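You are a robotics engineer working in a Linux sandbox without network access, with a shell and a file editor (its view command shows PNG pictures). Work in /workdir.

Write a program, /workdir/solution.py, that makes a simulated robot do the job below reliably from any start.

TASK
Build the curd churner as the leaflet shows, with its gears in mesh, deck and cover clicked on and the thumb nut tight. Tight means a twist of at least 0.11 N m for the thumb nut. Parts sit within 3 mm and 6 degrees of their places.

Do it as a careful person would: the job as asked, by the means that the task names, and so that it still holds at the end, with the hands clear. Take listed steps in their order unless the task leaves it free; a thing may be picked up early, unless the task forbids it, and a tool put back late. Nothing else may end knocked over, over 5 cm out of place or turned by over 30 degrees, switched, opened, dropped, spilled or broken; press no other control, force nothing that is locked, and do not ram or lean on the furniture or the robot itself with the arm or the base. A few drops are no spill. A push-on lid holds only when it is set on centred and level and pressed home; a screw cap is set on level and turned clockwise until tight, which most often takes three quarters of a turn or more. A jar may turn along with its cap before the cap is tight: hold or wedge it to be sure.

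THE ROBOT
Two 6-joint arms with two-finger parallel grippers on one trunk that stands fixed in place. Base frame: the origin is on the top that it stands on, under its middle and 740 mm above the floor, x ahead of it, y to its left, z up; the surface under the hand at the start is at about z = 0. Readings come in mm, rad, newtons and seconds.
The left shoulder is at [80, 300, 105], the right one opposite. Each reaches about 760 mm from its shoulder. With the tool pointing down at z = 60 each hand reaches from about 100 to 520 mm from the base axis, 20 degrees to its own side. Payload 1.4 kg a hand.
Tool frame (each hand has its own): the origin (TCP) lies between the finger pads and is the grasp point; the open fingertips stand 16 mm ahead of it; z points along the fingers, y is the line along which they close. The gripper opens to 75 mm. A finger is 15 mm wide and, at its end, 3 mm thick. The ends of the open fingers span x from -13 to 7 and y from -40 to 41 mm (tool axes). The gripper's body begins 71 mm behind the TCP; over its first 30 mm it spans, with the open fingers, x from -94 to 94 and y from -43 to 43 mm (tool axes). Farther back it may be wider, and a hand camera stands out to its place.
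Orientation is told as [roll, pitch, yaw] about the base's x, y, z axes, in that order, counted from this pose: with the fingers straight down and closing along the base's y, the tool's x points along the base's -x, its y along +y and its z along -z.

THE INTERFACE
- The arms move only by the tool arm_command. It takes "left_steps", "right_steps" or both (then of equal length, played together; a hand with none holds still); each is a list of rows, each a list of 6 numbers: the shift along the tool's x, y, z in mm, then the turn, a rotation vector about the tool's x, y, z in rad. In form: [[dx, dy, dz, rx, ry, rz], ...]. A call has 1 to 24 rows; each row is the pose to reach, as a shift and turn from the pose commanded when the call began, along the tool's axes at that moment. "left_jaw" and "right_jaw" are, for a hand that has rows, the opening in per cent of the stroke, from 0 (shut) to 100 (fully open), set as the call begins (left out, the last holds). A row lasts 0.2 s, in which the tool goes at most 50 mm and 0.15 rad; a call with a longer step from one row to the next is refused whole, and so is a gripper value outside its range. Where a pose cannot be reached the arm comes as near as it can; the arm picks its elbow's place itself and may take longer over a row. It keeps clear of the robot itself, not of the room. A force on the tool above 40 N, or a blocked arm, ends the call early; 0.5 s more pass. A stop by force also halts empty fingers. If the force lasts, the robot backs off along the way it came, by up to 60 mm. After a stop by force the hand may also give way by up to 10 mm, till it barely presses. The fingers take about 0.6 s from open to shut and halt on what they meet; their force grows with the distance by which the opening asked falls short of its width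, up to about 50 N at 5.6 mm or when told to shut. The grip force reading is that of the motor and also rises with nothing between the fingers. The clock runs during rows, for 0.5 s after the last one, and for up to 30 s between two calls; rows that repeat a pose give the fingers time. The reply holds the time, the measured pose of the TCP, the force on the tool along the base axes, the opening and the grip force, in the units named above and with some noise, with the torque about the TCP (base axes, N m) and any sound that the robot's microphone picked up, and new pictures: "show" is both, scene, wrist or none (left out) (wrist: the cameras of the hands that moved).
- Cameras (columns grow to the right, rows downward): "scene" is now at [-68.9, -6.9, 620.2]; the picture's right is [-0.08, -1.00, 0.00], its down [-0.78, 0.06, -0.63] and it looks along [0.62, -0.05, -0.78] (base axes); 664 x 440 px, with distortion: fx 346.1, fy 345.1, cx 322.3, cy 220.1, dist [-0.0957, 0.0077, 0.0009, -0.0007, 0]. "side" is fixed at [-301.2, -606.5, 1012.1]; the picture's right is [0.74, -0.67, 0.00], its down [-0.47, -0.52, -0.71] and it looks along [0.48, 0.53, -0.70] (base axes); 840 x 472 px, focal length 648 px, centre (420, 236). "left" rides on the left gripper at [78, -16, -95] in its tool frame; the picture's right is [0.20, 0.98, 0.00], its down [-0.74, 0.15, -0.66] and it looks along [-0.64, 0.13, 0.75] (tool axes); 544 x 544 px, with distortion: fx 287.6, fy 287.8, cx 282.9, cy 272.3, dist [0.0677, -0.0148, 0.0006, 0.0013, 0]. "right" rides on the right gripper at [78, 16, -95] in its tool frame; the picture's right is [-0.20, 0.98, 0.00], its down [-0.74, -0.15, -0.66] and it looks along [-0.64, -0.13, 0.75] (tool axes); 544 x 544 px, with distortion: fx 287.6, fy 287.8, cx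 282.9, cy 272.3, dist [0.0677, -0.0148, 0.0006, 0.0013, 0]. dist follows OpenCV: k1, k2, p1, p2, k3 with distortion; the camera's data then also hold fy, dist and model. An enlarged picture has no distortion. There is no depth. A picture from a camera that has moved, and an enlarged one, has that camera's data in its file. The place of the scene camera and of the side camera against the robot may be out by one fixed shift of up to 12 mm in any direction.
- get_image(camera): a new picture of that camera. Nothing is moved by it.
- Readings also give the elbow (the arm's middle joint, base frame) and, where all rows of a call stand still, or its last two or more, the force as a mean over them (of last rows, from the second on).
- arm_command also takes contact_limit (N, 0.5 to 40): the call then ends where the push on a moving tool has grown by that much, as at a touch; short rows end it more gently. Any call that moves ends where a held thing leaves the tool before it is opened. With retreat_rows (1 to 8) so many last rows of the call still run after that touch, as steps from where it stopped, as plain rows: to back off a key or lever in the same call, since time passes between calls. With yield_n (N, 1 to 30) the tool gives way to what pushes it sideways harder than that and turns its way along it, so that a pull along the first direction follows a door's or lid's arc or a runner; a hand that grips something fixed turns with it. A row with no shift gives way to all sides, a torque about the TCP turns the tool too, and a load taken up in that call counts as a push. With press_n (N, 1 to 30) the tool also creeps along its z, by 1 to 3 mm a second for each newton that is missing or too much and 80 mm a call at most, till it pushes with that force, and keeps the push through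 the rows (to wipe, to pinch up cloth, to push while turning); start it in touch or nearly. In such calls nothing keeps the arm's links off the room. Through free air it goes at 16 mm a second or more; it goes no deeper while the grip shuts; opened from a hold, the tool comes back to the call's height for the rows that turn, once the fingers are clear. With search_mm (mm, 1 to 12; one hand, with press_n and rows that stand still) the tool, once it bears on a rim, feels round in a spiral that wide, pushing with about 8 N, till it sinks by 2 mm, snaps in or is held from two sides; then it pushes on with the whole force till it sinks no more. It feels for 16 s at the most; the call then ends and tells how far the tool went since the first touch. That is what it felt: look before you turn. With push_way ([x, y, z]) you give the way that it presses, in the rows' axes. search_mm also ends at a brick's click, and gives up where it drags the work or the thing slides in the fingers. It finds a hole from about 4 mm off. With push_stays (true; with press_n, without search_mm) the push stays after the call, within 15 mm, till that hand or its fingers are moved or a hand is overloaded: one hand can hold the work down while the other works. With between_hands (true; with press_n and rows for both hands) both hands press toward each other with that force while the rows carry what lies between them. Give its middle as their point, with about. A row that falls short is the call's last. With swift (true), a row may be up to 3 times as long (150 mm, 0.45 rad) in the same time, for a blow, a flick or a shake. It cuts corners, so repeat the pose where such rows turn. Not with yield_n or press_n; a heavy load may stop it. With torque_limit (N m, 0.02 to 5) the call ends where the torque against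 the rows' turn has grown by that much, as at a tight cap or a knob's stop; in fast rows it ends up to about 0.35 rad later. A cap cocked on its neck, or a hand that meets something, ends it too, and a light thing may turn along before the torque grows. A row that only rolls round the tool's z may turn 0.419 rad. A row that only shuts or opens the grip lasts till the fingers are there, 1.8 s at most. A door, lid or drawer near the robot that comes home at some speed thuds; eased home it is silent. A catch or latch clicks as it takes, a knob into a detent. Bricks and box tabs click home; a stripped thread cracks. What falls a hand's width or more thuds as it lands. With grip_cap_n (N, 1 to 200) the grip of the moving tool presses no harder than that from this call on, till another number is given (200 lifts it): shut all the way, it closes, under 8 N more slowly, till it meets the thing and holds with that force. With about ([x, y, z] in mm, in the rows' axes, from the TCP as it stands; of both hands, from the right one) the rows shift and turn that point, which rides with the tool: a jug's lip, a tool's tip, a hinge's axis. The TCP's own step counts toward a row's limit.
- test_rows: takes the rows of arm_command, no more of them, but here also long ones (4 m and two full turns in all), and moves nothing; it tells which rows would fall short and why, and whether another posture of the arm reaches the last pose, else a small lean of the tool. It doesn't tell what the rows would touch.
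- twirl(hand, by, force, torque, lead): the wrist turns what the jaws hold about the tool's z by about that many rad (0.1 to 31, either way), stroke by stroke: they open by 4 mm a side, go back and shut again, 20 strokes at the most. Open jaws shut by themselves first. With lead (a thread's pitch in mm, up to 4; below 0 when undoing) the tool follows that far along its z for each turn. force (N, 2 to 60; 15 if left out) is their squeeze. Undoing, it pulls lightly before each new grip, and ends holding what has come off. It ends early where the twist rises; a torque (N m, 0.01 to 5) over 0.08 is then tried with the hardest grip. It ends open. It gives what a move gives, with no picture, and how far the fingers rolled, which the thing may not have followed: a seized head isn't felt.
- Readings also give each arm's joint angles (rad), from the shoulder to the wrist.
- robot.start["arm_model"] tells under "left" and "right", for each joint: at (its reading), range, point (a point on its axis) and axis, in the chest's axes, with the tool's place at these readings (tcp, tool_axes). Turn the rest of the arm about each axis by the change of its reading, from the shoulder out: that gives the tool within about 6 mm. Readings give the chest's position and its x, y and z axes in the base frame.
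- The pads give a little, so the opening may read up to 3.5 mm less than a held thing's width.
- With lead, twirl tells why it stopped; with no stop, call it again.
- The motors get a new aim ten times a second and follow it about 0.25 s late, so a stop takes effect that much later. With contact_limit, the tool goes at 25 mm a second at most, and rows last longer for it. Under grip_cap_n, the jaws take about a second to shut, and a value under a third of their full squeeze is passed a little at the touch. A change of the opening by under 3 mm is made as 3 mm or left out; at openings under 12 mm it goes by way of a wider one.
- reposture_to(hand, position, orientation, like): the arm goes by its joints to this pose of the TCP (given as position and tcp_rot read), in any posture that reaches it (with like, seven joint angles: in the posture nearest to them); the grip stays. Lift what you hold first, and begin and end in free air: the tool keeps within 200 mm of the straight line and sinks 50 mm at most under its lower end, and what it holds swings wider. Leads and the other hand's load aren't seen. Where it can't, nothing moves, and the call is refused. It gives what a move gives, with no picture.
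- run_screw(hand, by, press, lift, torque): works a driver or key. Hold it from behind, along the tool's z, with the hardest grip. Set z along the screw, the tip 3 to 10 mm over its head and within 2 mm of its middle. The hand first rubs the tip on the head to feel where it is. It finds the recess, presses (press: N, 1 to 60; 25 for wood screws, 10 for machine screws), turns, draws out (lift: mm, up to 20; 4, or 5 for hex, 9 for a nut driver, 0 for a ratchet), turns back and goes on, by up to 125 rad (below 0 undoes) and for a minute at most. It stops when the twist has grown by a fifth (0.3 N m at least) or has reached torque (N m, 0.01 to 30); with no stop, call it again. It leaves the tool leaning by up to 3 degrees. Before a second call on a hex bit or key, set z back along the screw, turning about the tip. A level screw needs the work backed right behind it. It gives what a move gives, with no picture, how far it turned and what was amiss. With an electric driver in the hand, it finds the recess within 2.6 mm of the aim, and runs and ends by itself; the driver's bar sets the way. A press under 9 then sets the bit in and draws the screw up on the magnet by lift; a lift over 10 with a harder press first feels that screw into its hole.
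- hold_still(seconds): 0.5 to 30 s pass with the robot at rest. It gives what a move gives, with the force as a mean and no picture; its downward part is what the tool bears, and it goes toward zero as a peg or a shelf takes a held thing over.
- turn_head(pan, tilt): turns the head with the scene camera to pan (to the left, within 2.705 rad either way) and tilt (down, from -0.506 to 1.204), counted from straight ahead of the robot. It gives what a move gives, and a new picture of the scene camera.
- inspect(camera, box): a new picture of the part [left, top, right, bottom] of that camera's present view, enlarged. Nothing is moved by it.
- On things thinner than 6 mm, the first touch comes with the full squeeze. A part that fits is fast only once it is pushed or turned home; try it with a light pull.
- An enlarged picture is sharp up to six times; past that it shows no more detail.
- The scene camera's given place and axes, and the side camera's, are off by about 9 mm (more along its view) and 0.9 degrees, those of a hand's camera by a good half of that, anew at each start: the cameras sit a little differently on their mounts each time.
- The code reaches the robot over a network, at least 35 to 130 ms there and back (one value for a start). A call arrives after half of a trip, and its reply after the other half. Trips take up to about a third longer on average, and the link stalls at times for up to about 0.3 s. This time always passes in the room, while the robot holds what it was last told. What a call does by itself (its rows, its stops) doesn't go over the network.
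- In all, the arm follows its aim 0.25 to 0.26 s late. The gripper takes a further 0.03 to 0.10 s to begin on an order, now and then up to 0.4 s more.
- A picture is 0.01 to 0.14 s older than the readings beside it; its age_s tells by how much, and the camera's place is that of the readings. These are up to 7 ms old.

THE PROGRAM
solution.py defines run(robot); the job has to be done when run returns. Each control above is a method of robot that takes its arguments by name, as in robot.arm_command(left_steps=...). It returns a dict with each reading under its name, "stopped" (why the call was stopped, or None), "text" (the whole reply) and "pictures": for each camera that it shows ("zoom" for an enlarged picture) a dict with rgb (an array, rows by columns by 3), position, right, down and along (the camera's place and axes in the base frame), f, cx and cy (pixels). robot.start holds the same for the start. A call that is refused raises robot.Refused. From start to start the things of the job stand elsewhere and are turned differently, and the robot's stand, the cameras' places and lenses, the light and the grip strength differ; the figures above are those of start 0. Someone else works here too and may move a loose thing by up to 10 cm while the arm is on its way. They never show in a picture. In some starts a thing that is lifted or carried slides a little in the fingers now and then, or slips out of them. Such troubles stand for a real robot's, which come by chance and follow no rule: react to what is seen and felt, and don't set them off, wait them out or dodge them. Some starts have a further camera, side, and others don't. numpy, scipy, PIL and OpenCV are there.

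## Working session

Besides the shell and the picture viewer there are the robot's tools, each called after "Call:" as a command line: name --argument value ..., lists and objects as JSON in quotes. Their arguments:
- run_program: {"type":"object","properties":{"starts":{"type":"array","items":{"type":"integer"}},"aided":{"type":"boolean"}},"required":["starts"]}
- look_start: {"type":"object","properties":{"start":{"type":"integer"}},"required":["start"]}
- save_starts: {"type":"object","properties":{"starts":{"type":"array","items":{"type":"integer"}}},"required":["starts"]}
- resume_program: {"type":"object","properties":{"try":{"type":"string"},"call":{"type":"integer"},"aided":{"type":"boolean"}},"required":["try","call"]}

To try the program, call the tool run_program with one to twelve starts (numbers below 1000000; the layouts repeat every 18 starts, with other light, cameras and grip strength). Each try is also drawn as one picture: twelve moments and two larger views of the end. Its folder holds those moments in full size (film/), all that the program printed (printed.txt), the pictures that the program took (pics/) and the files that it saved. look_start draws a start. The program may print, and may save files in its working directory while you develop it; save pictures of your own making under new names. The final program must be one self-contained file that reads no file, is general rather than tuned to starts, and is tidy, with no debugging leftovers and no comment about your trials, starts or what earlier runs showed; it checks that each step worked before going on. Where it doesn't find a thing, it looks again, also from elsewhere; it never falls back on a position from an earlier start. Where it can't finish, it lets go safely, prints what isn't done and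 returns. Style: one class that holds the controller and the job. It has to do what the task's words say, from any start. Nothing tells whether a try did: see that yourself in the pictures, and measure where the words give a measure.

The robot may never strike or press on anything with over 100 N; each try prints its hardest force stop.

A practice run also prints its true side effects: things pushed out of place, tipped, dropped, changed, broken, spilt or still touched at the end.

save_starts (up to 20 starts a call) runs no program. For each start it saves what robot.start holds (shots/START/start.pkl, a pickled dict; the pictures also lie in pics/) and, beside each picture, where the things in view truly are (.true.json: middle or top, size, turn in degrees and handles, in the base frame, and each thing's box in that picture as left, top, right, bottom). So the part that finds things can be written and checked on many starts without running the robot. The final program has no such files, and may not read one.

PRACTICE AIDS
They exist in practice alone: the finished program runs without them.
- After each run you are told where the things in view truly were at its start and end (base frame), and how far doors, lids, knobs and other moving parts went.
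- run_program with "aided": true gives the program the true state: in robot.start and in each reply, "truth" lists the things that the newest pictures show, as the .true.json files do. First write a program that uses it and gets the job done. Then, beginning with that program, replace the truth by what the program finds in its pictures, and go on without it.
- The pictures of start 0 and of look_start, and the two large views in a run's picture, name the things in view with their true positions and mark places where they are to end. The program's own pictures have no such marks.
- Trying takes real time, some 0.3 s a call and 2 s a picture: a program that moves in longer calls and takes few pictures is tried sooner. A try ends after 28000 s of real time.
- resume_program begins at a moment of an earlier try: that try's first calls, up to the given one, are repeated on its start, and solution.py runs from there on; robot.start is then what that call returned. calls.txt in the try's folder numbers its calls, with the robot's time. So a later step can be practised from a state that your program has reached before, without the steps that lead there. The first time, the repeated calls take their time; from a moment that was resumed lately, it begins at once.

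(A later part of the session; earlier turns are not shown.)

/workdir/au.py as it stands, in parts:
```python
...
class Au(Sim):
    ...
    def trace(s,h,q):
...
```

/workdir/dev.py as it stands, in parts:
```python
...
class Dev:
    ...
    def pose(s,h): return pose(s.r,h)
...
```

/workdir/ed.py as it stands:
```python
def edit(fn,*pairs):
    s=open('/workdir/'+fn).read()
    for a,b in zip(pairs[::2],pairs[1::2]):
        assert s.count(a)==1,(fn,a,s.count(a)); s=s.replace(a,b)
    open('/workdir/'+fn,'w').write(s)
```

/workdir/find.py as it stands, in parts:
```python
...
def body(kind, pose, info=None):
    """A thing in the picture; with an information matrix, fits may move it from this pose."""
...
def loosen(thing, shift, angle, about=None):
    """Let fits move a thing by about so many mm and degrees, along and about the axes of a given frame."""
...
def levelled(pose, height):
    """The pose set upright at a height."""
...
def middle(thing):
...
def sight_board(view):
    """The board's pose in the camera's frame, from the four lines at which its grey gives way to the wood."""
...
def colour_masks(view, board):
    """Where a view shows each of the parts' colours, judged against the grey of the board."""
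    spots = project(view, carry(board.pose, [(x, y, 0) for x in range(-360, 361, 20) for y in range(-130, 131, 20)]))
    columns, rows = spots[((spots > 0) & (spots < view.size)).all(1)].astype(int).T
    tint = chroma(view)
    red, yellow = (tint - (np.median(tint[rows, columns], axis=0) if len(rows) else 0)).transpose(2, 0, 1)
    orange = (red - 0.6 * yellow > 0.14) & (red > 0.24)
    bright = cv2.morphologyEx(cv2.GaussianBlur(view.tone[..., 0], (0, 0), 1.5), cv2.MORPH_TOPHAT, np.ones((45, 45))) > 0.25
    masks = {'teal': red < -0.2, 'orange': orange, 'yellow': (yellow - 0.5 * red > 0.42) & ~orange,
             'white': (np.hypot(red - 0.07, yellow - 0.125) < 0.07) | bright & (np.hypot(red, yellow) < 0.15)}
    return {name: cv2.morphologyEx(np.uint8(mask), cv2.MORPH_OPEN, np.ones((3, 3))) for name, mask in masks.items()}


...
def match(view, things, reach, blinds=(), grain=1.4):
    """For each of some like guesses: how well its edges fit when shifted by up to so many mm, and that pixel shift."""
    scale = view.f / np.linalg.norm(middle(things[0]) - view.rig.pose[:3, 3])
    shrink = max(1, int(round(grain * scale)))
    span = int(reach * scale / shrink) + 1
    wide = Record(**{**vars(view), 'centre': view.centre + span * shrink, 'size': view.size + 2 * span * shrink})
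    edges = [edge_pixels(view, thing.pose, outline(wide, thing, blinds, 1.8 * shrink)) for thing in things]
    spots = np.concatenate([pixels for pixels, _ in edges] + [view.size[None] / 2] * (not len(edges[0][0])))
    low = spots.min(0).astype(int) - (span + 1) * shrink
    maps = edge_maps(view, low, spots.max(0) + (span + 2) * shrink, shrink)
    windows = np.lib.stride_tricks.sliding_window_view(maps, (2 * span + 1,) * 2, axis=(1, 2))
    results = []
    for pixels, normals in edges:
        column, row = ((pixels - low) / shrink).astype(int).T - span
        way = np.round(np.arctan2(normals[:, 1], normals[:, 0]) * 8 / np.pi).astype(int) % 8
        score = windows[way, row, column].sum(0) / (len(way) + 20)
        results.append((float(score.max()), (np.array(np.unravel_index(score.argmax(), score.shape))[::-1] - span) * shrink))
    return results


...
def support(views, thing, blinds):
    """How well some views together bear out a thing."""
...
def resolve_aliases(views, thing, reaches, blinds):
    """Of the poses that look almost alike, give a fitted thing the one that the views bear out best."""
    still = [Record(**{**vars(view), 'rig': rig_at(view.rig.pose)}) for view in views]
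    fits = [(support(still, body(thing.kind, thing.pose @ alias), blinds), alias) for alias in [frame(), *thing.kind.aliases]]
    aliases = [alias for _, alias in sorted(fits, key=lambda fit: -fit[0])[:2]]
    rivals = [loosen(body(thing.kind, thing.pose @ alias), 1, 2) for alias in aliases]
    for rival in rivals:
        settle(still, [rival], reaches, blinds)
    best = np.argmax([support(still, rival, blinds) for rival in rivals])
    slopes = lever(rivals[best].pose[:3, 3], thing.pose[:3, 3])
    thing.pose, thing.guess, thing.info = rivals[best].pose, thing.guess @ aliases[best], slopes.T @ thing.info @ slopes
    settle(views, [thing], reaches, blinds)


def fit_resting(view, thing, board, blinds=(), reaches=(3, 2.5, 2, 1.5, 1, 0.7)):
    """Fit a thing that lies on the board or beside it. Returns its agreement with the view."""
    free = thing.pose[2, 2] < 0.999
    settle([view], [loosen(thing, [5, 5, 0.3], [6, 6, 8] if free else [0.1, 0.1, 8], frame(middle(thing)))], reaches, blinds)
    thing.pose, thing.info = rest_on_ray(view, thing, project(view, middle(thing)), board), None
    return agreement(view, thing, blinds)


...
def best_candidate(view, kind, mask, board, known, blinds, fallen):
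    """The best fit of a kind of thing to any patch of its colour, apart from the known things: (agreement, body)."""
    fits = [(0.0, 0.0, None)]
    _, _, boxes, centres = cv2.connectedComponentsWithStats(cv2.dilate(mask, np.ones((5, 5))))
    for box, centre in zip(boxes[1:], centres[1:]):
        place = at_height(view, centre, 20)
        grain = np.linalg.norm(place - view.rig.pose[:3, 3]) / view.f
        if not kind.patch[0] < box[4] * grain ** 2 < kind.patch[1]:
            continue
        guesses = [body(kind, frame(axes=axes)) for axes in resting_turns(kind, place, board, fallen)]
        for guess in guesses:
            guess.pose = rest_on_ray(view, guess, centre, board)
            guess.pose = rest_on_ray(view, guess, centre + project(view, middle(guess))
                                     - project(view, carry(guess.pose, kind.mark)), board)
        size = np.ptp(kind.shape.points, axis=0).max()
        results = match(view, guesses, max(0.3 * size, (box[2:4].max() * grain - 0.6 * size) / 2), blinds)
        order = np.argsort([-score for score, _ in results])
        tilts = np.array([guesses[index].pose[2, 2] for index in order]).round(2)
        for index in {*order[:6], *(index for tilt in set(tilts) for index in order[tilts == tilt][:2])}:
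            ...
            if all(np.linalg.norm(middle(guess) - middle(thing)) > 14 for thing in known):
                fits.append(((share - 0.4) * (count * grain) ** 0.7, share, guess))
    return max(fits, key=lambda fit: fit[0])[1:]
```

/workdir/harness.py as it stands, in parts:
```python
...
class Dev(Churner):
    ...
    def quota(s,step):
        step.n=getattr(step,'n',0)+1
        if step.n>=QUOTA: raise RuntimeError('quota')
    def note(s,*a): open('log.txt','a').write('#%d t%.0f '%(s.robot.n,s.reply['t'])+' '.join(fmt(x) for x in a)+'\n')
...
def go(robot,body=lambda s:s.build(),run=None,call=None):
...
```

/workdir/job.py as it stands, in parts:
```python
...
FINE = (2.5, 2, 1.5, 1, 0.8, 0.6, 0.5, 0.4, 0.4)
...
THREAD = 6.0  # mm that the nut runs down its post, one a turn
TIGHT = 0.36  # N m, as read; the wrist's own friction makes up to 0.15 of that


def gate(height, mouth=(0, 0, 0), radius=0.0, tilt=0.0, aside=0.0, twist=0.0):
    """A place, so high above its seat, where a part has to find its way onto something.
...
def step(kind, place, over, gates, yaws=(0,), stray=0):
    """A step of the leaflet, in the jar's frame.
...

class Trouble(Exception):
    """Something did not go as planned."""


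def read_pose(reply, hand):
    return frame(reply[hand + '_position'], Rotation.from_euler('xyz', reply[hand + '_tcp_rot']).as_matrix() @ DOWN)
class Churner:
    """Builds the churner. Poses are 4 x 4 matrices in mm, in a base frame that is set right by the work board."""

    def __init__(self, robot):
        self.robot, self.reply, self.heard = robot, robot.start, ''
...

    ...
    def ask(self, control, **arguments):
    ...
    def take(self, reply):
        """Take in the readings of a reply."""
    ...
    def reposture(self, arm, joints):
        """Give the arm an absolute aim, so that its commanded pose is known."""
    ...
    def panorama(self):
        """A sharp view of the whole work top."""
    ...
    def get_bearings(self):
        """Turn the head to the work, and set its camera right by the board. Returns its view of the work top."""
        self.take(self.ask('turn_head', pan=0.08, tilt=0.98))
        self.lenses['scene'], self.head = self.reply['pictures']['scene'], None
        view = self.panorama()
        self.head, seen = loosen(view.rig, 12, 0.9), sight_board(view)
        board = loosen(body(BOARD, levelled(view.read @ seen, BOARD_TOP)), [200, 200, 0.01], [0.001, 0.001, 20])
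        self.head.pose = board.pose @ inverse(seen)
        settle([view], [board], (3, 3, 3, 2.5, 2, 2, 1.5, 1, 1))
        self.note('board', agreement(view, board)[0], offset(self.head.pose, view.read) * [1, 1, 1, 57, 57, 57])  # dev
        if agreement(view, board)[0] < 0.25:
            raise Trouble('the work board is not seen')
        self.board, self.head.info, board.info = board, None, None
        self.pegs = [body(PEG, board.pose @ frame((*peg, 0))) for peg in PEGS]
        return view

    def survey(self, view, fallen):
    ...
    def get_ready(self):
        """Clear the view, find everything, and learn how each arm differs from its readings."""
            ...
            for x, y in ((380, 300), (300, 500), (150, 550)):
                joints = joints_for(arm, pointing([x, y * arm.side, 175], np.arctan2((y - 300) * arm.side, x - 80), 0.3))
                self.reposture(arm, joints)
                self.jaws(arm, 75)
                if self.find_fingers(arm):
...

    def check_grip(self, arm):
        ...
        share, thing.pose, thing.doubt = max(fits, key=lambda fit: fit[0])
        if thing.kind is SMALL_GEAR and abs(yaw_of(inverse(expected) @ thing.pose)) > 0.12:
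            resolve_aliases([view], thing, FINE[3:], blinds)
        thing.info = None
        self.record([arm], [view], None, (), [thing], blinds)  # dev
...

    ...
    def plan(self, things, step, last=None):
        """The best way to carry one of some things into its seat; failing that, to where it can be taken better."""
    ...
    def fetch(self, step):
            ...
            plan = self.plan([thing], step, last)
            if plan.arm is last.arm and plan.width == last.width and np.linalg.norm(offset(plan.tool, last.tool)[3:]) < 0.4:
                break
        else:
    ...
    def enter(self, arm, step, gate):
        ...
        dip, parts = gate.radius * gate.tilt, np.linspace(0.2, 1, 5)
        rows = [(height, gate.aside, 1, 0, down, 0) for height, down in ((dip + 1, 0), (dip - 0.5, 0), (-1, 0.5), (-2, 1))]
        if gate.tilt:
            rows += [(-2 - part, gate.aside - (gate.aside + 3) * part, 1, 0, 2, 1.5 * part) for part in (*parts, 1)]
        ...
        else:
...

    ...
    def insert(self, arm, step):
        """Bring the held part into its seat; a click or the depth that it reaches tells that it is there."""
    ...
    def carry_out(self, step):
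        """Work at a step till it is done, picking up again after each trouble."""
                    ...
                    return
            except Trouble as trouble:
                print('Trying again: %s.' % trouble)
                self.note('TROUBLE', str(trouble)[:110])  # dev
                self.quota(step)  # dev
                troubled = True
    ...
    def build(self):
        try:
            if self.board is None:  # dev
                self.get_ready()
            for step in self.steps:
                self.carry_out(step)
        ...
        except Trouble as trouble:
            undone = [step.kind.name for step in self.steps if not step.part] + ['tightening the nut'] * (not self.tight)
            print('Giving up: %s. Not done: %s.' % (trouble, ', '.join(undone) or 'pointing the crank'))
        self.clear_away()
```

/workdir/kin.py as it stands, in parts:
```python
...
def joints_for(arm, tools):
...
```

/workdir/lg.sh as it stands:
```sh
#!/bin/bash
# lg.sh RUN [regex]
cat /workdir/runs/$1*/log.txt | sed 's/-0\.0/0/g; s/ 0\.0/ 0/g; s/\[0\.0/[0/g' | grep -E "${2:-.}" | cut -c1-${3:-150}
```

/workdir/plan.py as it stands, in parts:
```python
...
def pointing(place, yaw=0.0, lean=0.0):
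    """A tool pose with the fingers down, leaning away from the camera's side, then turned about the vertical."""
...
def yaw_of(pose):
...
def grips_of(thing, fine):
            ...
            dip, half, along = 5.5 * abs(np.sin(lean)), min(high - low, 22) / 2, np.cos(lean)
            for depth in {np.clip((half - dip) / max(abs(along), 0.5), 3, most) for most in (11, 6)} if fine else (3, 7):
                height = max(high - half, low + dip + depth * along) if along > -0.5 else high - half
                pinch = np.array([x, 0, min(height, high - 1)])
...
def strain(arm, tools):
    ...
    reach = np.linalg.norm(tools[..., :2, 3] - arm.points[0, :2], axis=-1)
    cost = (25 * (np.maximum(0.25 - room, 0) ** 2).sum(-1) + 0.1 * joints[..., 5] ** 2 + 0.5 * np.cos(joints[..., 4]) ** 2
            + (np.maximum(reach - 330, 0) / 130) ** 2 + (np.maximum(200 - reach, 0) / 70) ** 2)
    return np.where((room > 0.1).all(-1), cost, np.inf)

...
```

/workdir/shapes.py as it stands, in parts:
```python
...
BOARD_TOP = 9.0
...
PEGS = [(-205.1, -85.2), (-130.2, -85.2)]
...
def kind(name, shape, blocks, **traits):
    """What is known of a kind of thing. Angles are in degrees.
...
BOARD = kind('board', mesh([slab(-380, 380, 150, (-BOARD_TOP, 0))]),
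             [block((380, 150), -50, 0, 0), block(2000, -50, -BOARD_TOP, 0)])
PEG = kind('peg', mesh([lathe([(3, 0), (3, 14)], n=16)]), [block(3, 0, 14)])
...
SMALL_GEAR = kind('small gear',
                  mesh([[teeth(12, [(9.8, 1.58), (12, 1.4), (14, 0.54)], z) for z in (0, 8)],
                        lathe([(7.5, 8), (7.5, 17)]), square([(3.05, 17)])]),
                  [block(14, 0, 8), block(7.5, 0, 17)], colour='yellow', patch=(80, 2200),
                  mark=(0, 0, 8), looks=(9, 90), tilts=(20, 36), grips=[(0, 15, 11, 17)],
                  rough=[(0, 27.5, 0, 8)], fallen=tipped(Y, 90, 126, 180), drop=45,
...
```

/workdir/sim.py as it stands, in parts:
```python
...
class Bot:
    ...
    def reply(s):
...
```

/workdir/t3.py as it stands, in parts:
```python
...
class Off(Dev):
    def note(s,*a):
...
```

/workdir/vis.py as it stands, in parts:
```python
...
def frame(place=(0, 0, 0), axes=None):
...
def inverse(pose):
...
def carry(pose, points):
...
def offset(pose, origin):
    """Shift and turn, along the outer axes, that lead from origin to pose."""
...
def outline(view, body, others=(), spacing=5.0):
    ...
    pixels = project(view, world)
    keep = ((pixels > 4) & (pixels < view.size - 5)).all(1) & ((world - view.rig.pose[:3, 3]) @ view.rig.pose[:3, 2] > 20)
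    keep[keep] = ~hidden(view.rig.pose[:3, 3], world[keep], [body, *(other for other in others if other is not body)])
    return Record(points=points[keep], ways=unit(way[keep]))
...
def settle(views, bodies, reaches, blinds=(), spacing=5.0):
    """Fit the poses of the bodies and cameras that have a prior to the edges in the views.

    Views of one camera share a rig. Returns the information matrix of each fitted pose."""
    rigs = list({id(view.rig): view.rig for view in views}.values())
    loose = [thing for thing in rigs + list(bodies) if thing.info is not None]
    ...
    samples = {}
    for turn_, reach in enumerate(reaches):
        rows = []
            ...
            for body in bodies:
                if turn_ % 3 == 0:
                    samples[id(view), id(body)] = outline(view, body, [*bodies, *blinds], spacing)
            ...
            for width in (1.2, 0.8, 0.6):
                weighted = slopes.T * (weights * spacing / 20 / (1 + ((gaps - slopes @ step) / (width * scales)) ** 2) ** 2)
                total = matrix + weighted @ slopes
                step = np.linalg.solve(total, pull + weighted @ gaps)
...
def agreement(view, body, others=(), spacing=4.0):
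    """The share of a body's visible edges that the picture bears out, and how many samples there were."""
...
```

```bash
cd /workdir && cp job.py job_v44.py && cp find.py find_v44.py && python - <<'E'
from ed import edit
edit('job.py',
"""        if thing.kind is SMALL_GEAR and abs(yaw_of(inverse(expected) @ thing.pose)) > 0.12:
            resolve_aliases([view], thing, FINE[3:], blinds)
""",
"""        if thing.kind is SMALL_GEAR:
            self.note('alias', [100 * support([view], body(thing.kind, thing.pose @ alias), blinds) for alias in [frame(), *thing.kind.aliases]])  # dev
            resolve_aliases([view], thing, FINE[3:], blinds)
""",
"""        self.take(self.ask('turn_head', pan=0.08, tilt=0.98))
        self.lenses['scene'], self.head = self.reply['pictures']['scene'], None
        view = self.panorama()
        self.head, seen = loosen(view.rig, 12, 0.9), sight_board(view)
        board = loosen(body(BOARD, levelled(view.read @ seen, BOARD_TOP)), [200, 200, 0.01], [0.001, 0.001, 20])
        self.head.pose = board.pose @ inverse(seen)
        settle([view], [board], (3, 3, 3, 2.5, 2, 2, 1.5, 1, 1))
        self.note('board', agreement(view, board)[0], offset(self.head.pose, view.read) * [1, 1, 1, 57, 57, 57])  # dev
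        if agreement(view, board)[0] < 0.25:
            raise Trouble('the work board is not seen')
        self.board, self.head.info, board.info = board, None, None
        self.pegs = [body(PEG, board.pose @ frame((*peg, 0))) for peg in PEGS]
        return view
""",
"""        for pan, tilt in ((0.08, 0.98), (0.15, 0.95), (0.0, 1.01)):
            self.take(self.ask('turn_head', pan=pan, tilt=tilt))
            self.lenses['scene'], self.head = self.reply['pictures']['scene'], None
            view = self.panorama()
            self.head, seen = loosen(view.rig, 12, 0.9), sight_board(view)
            board = loosen(body(BOARD, levelled(view.read @ seen, BOARD_TOP)), [200, 200, 0.01], [0.001, 0.001, 20])
            self.head.pose = board.pose @ inverse(seen)
            settle([view], [board], (3, 3, 3, 2.5, 2, 2, 1.5, 1, 1))
            self.note('board', agreement(view, board)[0], offset(self.head.pose, view.read) * [1, 1, 1, 57, 57, 57])  # dev
            if agreement(view, board)[0] > 0.25:
                self.board, self.head.info, board.info = board, None, None
                self.pegs = [body(PEG, board.pose @ frame((*peg, 0))) for peg in PEGS]
                return view
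        raise Trouble('the work board is not seen')
""")
edit('find.py',
"""                fits.append(((share - 0.4) * (count * grain) ** 0.7, share, guess))
""",
"""                needed = 0.52 if guess.pose[2, 2] < -0.4 else 0.4  # things seldom lie upside down
                fits.append(((share - needed) * (count * grain) ** 0.7, share, guess))
""")
E
(python t3.py f 1 0 6 13 14 > /tmp/a.txt &  python t3.py 1 2 5 9 12 > /tmp/b.txt; wait); cat /tmp/a.txt /tmp/b.txt
cat > solution.py <<'E'
import sys; sys.path.insert(0,'/workdir')
from harness import *
def body_(s):
    s.carry_out(next(st for st in s.steps if not st.part))
def run(robot): go(robot, body_, '041_start74', 244)
E
ls runs/041_start74/state*; ./lg.sh 041_start74 . 130 | sed -n '/#244 /,+14p'
```

```text
1 2+11s dec 78 jar 80 big 83 cra 87 cov 60 thu 78 sma 84 sma 73 bea 79 bea 74 []
0 2+16s dec 73 jar 77 big 77 cra 82 cov 62 thu 72 sma 82 sma 72 bea 74 bea 75 []
6 2+15s dec 81 jar 76 big 82 cra 88 cov 61 thu 77 sma 79 sma 79 bea 78 bea 78 []
13 2+18s dec 78 jar 76 big 80 cra 86 cov 57 thu 81 sma 80 sma 78 bea 77 bea 78 []
14 2+11s dec 82 jar 81 big 82 cra 91 cov 67 thu 81 sma 82 sma 76 bea 77 bea 79 []
1 2+9s dec 78 jar 80 big 83 cra 87 cov 60 thu 78 sma 84 sma 73 bea 79 bea 74 []
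2 2+11s dec 79 jar 80 big 76 cra 85 cov 67 thu 77 sma 84 sma 81 bea 80 bea 68 []
5 2+11s dec 80 jar 78 big 78 cra 84 cov 60 thu 76 sma 79 sma 80 bea 75 bea 72 []
9 3+11s dec 79 jar 79 big 82 cra 89 cov 69 thu 76 sma 87 sma 79 bea 76 bea 78 []
12 2+13s dec 80 jar 79 big 80 cra 78 cov 60 thu 77 sma 82 sma 83 bea 77 bea 76 []
runs/041_start74/state0039.pkl
runs/041_start74/state0062.pkl
runs/041_start74/state0083.pkl
runs/041_start74/state0117.pkl
runs/041_start74/state0137.pkl
runs/041_start74/state0165.pkl
runs/041_start74/state0185.pkl
runs/041_start74/state0199.pkl
runs/041_start74/state0205.pkl
runs/041_start74/state0222.pkl
runs/041_start74/state0244.pkl
runs/041_start74/state0255.pkl
runs/041_start74/state0265.pkl
runs/041_start74/state0272.pkl
runs/041_start74/state0280.pkl
runs/041_start74/state0291.pkl
runs/041_start74/state0317.pkl
runs/041_start74/state0322.pkl
runs/041_start74/state0341.pkl
runs/041_start74/state0361.pkl
runs/041_start74/state0382.pkl
runs/041_start74/state0405.pkl
runs/041_start74/state0411.pkl
runs/041_start74/state0420.pkl
runs/041_start74/state0438.pkl
runs/041_start74/state0466.pkl
runs/041_start74/state0473.pkl
runs/041_start74/state0480.pkl
runs/041_start74/state0504.pkl
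runs/041_start74/state0534.pkl
runs/041_start74/state0553.pkl
runs/041_start74/state0572.pkl
runs/041_start74/state0691.pkl
#244 t454 SNAP
#246 t455 o047 grip small gear 86/1175 [0.2 0 -0.4 -0.7 -0.1 -0.2]
#249 t455 o048 look jar 61/828,69/247 66/969,68/198 81/926,72/133 [-0.1 -0.2 0 -0.1 0.1 0.1 0 0 0 0]
#253 t461 off [0.7 0.1 19.8 0.1 -0.5 0.2]
#254 t463 off [0.7 0.7 13.5 0 0 0]
#255 t465 off [0 -0.7 13.5 -0.6 -0.1 -0.2]
#255 t465 off [0 -0.7 13.5 -0.6 -0.1 -0.2]
#255 t465 SNAP
#257 t466 o049 grip small gear 87/1176 [-0.1 0 0.2 -0.2 0 -0.1]
#260 t466 o050 look jar 56/924,67/250 65/1019,67/203 81/924,70/137 [0.8 1.0 0 -0.1 0 0.2 0 0 0 0.1]
#263 t471 off [-0.5 0.1 17.3 0.1 0.4 -0.2]
#264 t473 off [-0.1 0.1 13.7 0.1 -0.5 0.1]
#265 t475 off [0.5 0 13.4 0.1 -0.5 0]
#265 t475 off [0.5 0 13.4 0.1 -0.5 0]
#265 t475 SNAP
```

```bash
cd /workdir && ./lg.sh 041_start74 . 130 | sed -n '/#222 t.*SNAP/,/#244 /p'; sed -i "s/'041_start74', 244/'041_start74', 222/" solution.py
```

```text
#222 t404 SNAP
#222 t404 STEP small gear left True 5.88 15 25.00
#228 t422 o044 look small gear 89/1058 73/127 [1.0 0.7 -1.5 0.2 0 0.1 0.1 0.1 0 0.2]
#232 t426 o045 look small gear 90/1094 [0.2 0 -0.3 0 0 0 -0.5 -0.4 0 0]
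#237 t432 gripped 12.50 15
#239 t434 o046 grip small gear 86/1210 [2.4 -1.8 -2.4 -1.4 1.3 -4.7]
#244 t454 SNAP
```

Call:
resume_program --try "041_start74" --call 222

```text
start 74: the program ran to its end; ended at 470 s after 42 calls; force stops 0; side effects: none; picture: runs/045_start74/film.png
truly, at the start (base frame, mm): churner beater middle [148.0, 363.0, 12.0], turned 119.0 degrees; small gear middle [236.0, -207.0, 18.0], turned 30.0 degrees; churner beater middle [232.0, 435.0, 51.0], turned 140.0 degrees; small gear middle [299.0, -261.0, 18.0], turned -144.0 degrees; big gear middle [208.0, -58.0, 28.0], turned 45.0 degrees; churner crank middle [233.0, 142.0, 24.0], turned 45.0 degrees; gear deck middle [458.0, 258.0, 43.0], turned -111.0 degrees; gear cover middle [475.0, -2.0, 18.0], turned -104.0 degrees; thumb nut middle [362.0, -170.0, 17.0], turned 178.0 degrees; churner jar middle [345.0, 90.0, 44.0], turned -90.0 degrees; churner work board middle [375.0, 90.0, 12.0], turned -90.0 degrees; purple stock tumbler middle [680.0, -375.0, 45.0], turned 90.0 degrees; churner leaflet middle [648.0, 90.0, 133.0], turned -90.0 degrees; red stock tumbler middle [675.0, -460.0, 45.0], turned 90.0 degrees; blue stock tumbler middle [585.0, 625.0, 45.0], turned 90.0 degrees; yellow stock tumbler middle [685.0, 555.0, 45.0], turned 90.0 degrees
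truly, at the end (base frame, mm): churner beater middle [327.0, 110.0, 58.0], turned -17.0 degrees; small gear middle [362.0, 110.0, 92.0], turned 107.0 degrees; churner beater middle [363.0, 110.0, 58.0], turned 107.0 degrees; small gear middle [299.0, -261.0, 18.0], turned -144.0 degrees; big gear middle [208.0, -58.0, 28.0], turned 45.0 degrees; churner crank middle [233.0, 142.0, 24.0], turned 45.0 degrees; gear deck middle [345.0, 90.0, 107.0], turned -90.0 degrees; gear cover middle [475.0, -2.0, 18.0], turned -104.0 degrees; thumb nut middle [362.0, -170.0, 17.0], turned 178.0 degrees; churner jar middle [345.0, 90.0, 44.0], turned -90.0 degrees; churner work board middle [375.0, 90.0, 12.0], turned -90.0 degrees; churner leaflet middle [648.0, 90.0, 133.0], turned -90.0 degrees; purple stock tumbler middle [680.0, -375.0, 45.0], turned 90.0 degrees
calls 264 real 120
```

```bash
cd /workdir && ./lg.sh 045_start74 . 130
```

```text
#222 t404 SNAP
#222 t404 STEP small gear left True 5.49 15 25.00
#228 t421 o044 look small gear 90/1061 78/127 [1.3 0.9 -1.3 0.3 0 0.1 0.1 0 0 0.1]
#232 t425 o045 look small gear 90/1119 74/42 [0.2 0.4 -0.4 0.1 0.1 0 0 0 0 0.1]
#236 t430 gripped 13.20 15
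#238 t432 alias [87.9 84.6 84.3]
#238 t432 o046 grip small gear 89/1076 [-0.2 1.2 -0.5 -0.6 0.5 1.1]
#243 t452 SNAP
#245 t453 alias [88.0 84.8 84.7]
#245 t453 o047 grip small gear 89/1085 [0.3 -0.1 -0.5 0.4 -0.1 0.4]
#248 t453 o048 look jar 64/853,69/231 66/973,57/198 80/770,75/148 [-0.3 -0.6 0.2 -0.2 0 0 0 0.1 0 0]
#252 t460 off [0.3 0.4 18.5 -0.1 0.1 -0.1]
#253 t461 off [-1.7 0.6 8.6 0.1 0.2 0.3]
#253 t461 off [-1.7 0.6 8.6 0.1 0.2 0.3]
#255 t465 press 3 [-3.3 1.8 2.6]
#256 t466 off [-0.6 1.0 -0.2 0.1 0.4 0.2]
#261 t469 o049 look jar 63/896 65/1029 79/785 [-0.1 -0.2 0.1 -0.1 0.1 0 0 0 0 0]
#264 t469 o050 seat small gear 89/858 70/288 78/212 [0.2 0.3 -0.4 -0.3 0.3 -0.2 82.1 81.8 81.4 30.9]
```

```bash
cd /workdir && python - <<'E'
from ed import edit
import re
edit('job.py',
'''class Trouble(Exception):
    """Something did not go as planned."""


''','',
"""TIGHT = 0.36  # N m, as read; the wrist's own friction makes up to 0.15 of that
""",
"""TIGHT = 0.36  # N m, as read; the wrist's own friction makes up to 0.15 of that
TROUBLES = (RuntimeError, ValueError, IndexError, cv2.error)  # a step that went wrong, or a fit with nothing to go on
""",
"""                self.note('TROUBLE', str(trouble)[:110])  # dev
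""",
"""                self.note('TROUBLE', str(trouble)[:110] if type(trouble) is RuntimeError else self.trace())  # dev
""")
s=open('job.py').read()
s=s.replace('raise Trouble(','raise RuntimeError(').replace('except Trouble as','except TROUBLES as')
assert 'Trouble' not in s
open('job.py','w').write(s)
edit('harness.py',"raise RuntimeError('quota')","raise ZeroDivisionError('quota')\n    def trace(s): return traceback.format_exc()[-600:]")
E
grep -l Trouble *.py
cat > build.py <<'E'
import re,sys
HEAD='''"""Builds the curd churner.

The parts are known as meshes, whose edges are fitted to the pictures. The same fits tell how each arm differs from
its readings. Each part is taken with a planned grip, measured in the hand, lined up over the jar by sight and led in
by feel; a click, the depth that it reaches and a last look tell that it sits.
"""
from itertools import product
from types import SimpleNamespace as Record

import cv2
import numpy as np
from scipy.spatial.transform import Rotation
'''
PARTS=[('vis.py','Poses, meshes, and fitting their edges to pictures'),('kin.py','The arms, and the errors of their readings'),
       ('shapes.py','The things of the job; sizes are in mm'),('find.py','Finding things in pictures'),
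       ('plan.py','Grips, and room for the hands'),('job.py','The job')]
out=HEAD
for fn,title in PARTS:
    s=open(fn).read()
    s=s.replace("            if self.board is None:  # dev\n                self.get_ready()\n","            self.get_ready()\n")
    s=''.join(l for l in s.splitlines(True) if not l.rstrip().endswith('# dev') and not re.match(r'(from \S+ )?import ',l))
    out+='\n\n# '+title+'\n\n'+s.strip('\n')+'\n'
out+='''

def run(robot):
    cv2.setNumThreads(1)
    Churner(robot).build()
'''
out=re.sub(r'(\n# [^\n]*\n\n)(def |class )',r'\1\n\2',out)
open(sys.argv[1] if len(sys.argv)>1 else 'final.py','w').write(out)
for i,l in enumerate(out.split('\n'),1):
    if len(l)>120: print(i,len(l),l.strip()[:70])
names=set(re.findall(r'^\s*def (\w+)',out,re.M))|set(re.findall(r'^([A-Z_]+) =',out,re.M))
print('unused',[n for n in names if len(re.findall(r'\b%s\b'%n,out))<2 and n not in('run','__init__')],'lines',out.count('\n'))
E
python build.py; python -m pyflakes final.py 2>&1 | head; python -c "import final"
```

```text
d1.py
job_v1.py
job_v35.py
job_v41.py
job_v44.py
194 122 keep = ((pixels > 4) & (pixels < view.size - 5)).all(1) & ((world - vi
261 124 weighted = slopes.T * (weights * spacing / 20 / (1 + ((gaps - slopes @
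690 123 bright = cv2.morphologyEx(cv2.GaussianBlur(view.tone[..., 0], (0, 0), 
755 125 results.append((float(score.max()), (np.array(np.unravel_index(score.a
801 126 fits = [(support(still, body(thing.kind, thing.pose @ alias), blinds),
815 125 settle([view], [loosen(thing, [5, 5, 0.3], [6, 6, 8] if free else [0.1
991 121 for depth in {np.clip((half - dip) / max(abs(along), 0.5), 3, most) fo
1025 122 cost = (25 * (np.maximum(0.25 - room, 0) ** 2).sum(-1) + 0.1 * joints[
1435 121 joints = joints_for(arm, pointing([x, y * arm.side, 175], np.arctan2((
1652 124 if plan.arm is last.arm and plan.width == last.width and np.linalg.nor
1732 123 rows = [(height, gate.aside, 1, 0, down, 0) for height, down in ((dip 
1960 121 undone = [step.kind.name for step in self.steps if not step.part] + ['
unused [] lines 1967
python3.13: No module named pyflakes
```

```bash
cd /workdir && python - <<'E'
from ed import edit
edit('vis.py',
"""    keep = ((pixels > 4) & (pixels < view.size - 5)).all(1) & ((world - view.rig.pose[:3, 3]) @ view.rig.pose[:3, 2] > 20)
""",
"""    keep = ((pixels > 4) & (pixels < view.size - 5)).all(1) & (carry(inverse(view.rig.pose), world)[:, 2] > 20)
""",
"""                weighted = slopes.T * (weights * spacing / 20 / (1 + ((gaps - slopes @ step) / (width * scales)) ** 2) ** 2)
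""",
"""                misfit = (gaps - slopes @ step) / (width * scales)
                weighted = slopes.T * (weights * spacing / 20 / (1 + misfit ** 2) ** 2)
""",
"""    Views of one camera share a rig. Returns the information matrix of each fitted pose.\"\"\"
""",
"""    Views of one camera share a rig. Each fitted pose is left with its covariance, as its doubt.\"\"\"
""",
"""    for turn_, reach in enumerate(reaches):""","""    for count, reach in enumerate(reaches):""",
"""                if turn_ % 3 == 0:""","""                if count % 3 == 0:""")
edit('find.py',
"""    bright = cv2.morphologyEx(cv2.GaussianBlur(view.tone[..., 0], (0, 0), 1.5), cv2.MORPH_TOPHAT, np.ones((45, 45))) > 0.25
""",
"""    light = cv2.GaussianBlur(view.tone[..., 0], (0, 0), 1.5)
    bright = cv2.morphologyEx(light, cv2.MORPH_TOPHAT, np.ones((45, 45))) > 0.25
""",
"""        results.append((float(score.max()), (np.array(np.unravel_index(score.argmax(), score.shape))[::-1] - span) * shrink))
""",
"""        best = np.array(np.unravel_index(score.argmax(), score.shape))
        results.append((float(score.max()), (best[::-1] - span) * shrink))
""",
"""    fits = [(support(still, body(thing.kind, thing.pose @ alias), blinds), alias) for alias in [frame(), *thing.kind.aliases]]
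    aliases = [alias for _, alias in sorted(fits, key=lambda fit: -fit[0])[:2]]
""",
"""    aliases = sorted([frame(), *thing.kind.aliases],
                     key=lambda alias: -support(still, body(thing.kind, thing.pose @ alias), blinds))[:2]
""",
"""    free = thing.pose[2, 2] < 0.999
    settle([view], [loosen(thing, [5, 5, 0.3], [6, 6, 8] if free else [0.1, 0.1, 8], frame(middle(thing)))], reaches, blinds)
""",
"""    angles = [6, 6, 8] if thing.pose[2, 2] < 0.999 else [0.1, 0.1, 8]
    settle([view], [loosen(thing, [5, 5, 0.3], angles, frame(middle(thing)))], (3, 2.5, 2, 1.5, 1, 0.7), blinds)
""",
"def fit_resting(view, thing, board, blinds=(), reaches=(3, 2.5, 2, 1.5, 1, 0.7)):","def fit_resting(view, thing, board, blinds):")
edit('plan.py',
"""            for depth in {np.clip((half - dip) / max(abs(along), 0.5), 3, most) for most in (11, 6)} if fine else (3, 7):
""",
"""            deepest = (half - dip) / max(abs(along), 0.5)
            for depth in {np.clip(deepest, 3, most) for most in (11, 6)} if fine else (3, 7):
""",
"""    cost = (25 * (np.maximum(0.25 - room, 0) ** 2).sum(-1) + 0.1 * joints[..., 5] ** 2 + 0.5 * np.cos(joints[..., 4]) ** 2
            + (np.maximum(reach - 330, 0) / 130) ** 2 + (np.maximum(200 - reach, 0) / 70) ** 2)
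""",
"""    cost = (25 * (np.maximum(0.25 - room, 0) ** 2).sum(-1)
            + 0.1 * joints[..., 5] ** 2 + 0.5 * np.cos(joints[..., 4]) ** 2
            + (np.maximum(reach - 330, 0) / 130) ** 2 + (np.maximum(200 - reach, 0) / 70) ** 2)
""")
edit('job.py',
"""                joints = joints_for(arm, pointing([x, y * arm.side, 175], np.arctan2((y - 300) * arm.side, x - 80), 0.3))
                self.reposture(arm, joints)
""",
"""                yaw = np.arctan2((y - 300) * arm.side, x - 80)
                self.reposture(arm, joints_for(arm, pointing([x, y * arm.side, 175], yaw, 0.3)))
""",
"""            if plan.arm is last.arm and plan.width == last.width and np.linalg.norm(offset(plan.tool, last.tool)[3:]) < 0.4:
""",
"""            turned = np.linalg.norm(offset(plan.tool, last.tool)[3:])
            if plan.arm is last.arm and plan.width == last.width and turned < 0.4:
""",
"""        rows = [(height, gate.aside, 1, 0, down, 0) for height, down in ((dip + 1, 0), (dip - 0.5, 0), (-1, 0.5), (-2, 1))]
""",
"""        rows = [(height, gate.aside, 1, 0, down, 0)
                for height, down in ((dip + 1, 0), (dip - 0.5, 0), (-1, 0.5), (-2, 1))]
""",
"""            undone = [step.kind.name for step in self.steps if not step.part] + ['tightening the nut'] * (not self.tight)
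""",
"""            undone = [step.kind.name for step in self.steps if not step.part]
            undone += ['tightening the nut'] * (not self.tight)
""")
E
python build.py; grep -n "fit_resting" *.py | grep -v _v | head; timeout 500 python sim.py 2>&1 | tail -22
```

```text
unused [] lines 1975
final.py:815:def fit_resting(view, thing, board, blinds):
final.py:852:            share, count = fit_resting(view, guess, board, blinds)
find.py:241:def fit_resting(view, thing, board, blinds):
find.py:278:            share, count = fit_resting(view, guess, board, blinds)
q3.py:11:    fr=find.fit_resting
q3.py:16:    find.fit_resting=spy; s.verbose=True; s.loose=[t for t in s.loose if t.kind is not SMALL_GEAR]; s.survey(v,True); print(s.log)
The churner is built and its thumb nut is tight.
7 t824 calls 278 cpu 6/19 beater L 3.3 8.2 15 | beater L False 5.8 8.2 60 | SETDOWN [339.4 312.2 9.0] 0 | beater L 2.6 8.2 15 | deck L 3.5 7.9 20 | small gear R 3.9 15 15 | small gear R 3.5 15 15 | big gear R 3.2 18 20 | cover R 4.7 29 20 | crank L 7.1 24 20 | thumb nut R 3.2 26 15
The churner is built and its thumb nut is tight.
8 t810 calls 272 cpu 3/14 beater L 2.4 8.2 15 | beater L 2.2 8.2 10 | deck L 2.4 7.9 15 | small gear L 2.7 15 10 | small gear L 2.6 15 15 | big gear R 4.9 18 25 | cover R 5.7 29 25 | crank L 5.1 18.6 15 | thumb nut R 5.0 26 25
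The churner is built and its thumb nut is tight.
9 t838 calls 288 cpu 5/15 beater L 2.4 8.2 15 | beater L 2.1 8.2 10 | deck L 2.1 7.9 15 | small gear L 2.6 15 10 | small gear L 3.6 15 10 | big gear R 5.2 18 25 | cover R 5.9 29 25 | crank L 5.0 18.6 20 | thumb nut R False 4.9 26 48 | SETDOWN [317.2 -198.3 9.0] 0 | thumb nut R 4.8 26 25
The churner is built and its thumb nut is tight.
10 t909 calls 310 cpu 5/16 beater L 2.8 8.2 15 | beater L False 52.9 24.5 102 | SETDOWN [370.5 335.1 21.1] 89.7 | beater L False 7.3 8.2 60 | SETDOWN [415.0 398.3 9.0] 0 | beater L 2.2 8.2 10 | deck L 2.4 7.9 15 | small gear L 3.2 15 25 | small gear L 3.2 15 25 | big gear L 4.5 18 15 | cover L 4.6 29 15 | crank L 4.7 18.6 20 | thumb nut R 4.6 26 20
The churner is built and its thumb nut is tight.
11 t821 calls 277 cpu 3/13 beater L 2.4 8.2 15 | beater L 2.1 8.2 10 | deck L 2.3 7.9 15 | small gear L 3.2 15 10 | small gear L 5.4 15 20 | big gear L 3.0 18 15 | cover L 5.2 29 15 | crank L 5.1 18.6 20 | thumb nut R 4.7 26 20
The churner is built and its thumb nut is tight.
12 t881 calls 287 cpu 4/16 beater L 2.5 8.2 15 | beater L 2.8 8.2 10 | deck L 4.0 7.9 15 | small gear L 4.1 15 10 | small gear R 4.4 15 15 | big gear R 3.8 18 20 | cover R 5.4 29 25 | crank L False 8.0 18.6 66 | SETDOWN [332.6 387.4 12.2] 15 | crank L 5.3 18.6 20 | thumb nut R 3.7 26 20
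The churner is built and its thumb nut is tight.
13 t800 calls 263 cpu 2/12 beater R 3.5 8.2 20 | beater L 2.8 8.2 15 | deck L 3.9 7.9 20 | small gear R 3.7 15 15 | small gear R 4.3 15 10 | big gear R 3.4 18 25 | cover R 3.9 29 15 | crank L 6.4 24 20 | thumb nut R 3.0 26 15
The churner is built and its thumb nut is tight.
14 t983 calls 337 cpu 9/22 beater L 2.4 8.2 15 | beater L False 59.4 24.5 90 | SETDOWN [397.3 389.5 22.4] 92.8 | beater L False 6 8.2 48 | SETDOWN [359.4 378.1 9.0] 0 | beater L 2.1 8.2 10 | deck L 2.0 7.9 15 | small gear L 3.1 15 20 | small gear L 4.9 15 20 | big gear L 5.0 18 20 | cover L False 5.5 29 0 | SETDOWN [379.4 378.2 9.0] 0 | cover L 3.4 29 15 | crank L 5.0 18.6 20 | thumb nut R 6.0 26 25
The churner is built and its thumb nut is tight.
15 t898 calls 297 cpu 4/15 beater L 3.4 8.2 20 | beater L False 54.4 32 108 | SETDOWN [330.2 274.8 24.9] 89.4 | beater L False 13.1 32 42 | SETDOWN [288.8 276.7 9.0] 0 | beater L 2.7 8.2 15 | deck L 3.4 7.9 20 | small gear L 3.8 15 15 | small gear R 3.6 15 15 | big gear R 3.4 18 20 | cover R 5.8 29 20 | crank L 7.0 18.6 25 | thumb nut R 3.6 26 20
The churner is built and its thumb nut is tight.
16 t798 calls 273 cpu 3/14 beater L 2.3 8.2 15 | beater L 2.1 8.2 10 | deck L 2.4 7.9 15 | small gear L 2.5 15 10 | small gear L 3.3 15 5 | big gear L 5.1 18 15 | cover L 5.2 29 15 | crank L 5.6 24 20 | thumb nut R 4.9 26 25
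The churner is built and its thumb nut is tight.
17 t807 calls 268 cpu 13/26 beater L 2.1 8.2 10 | beater L 2.0 8.2 10 | deck L 2.8 7.9 10 | small gear L 2.8 15 10 | small gear L 3.4 15 32 | big gear R 3.3 18 20 | cover R False 3.6 29 0 | SETDOWN [299.3 -160.2 9.0] 0 | cover R 5.5 29 30 | crank R 24.0 18.6 40 | thumb nut R 2.9 26 15
```

```bash
cd /workdir && cat > dev_solution.py <<'E'
import sys; sys.path.insert(0,'/workdir')
from harness import *
def run(robot): go(robot)
E
cp dev_solution.py solution.py
```

```text
(no output)
```

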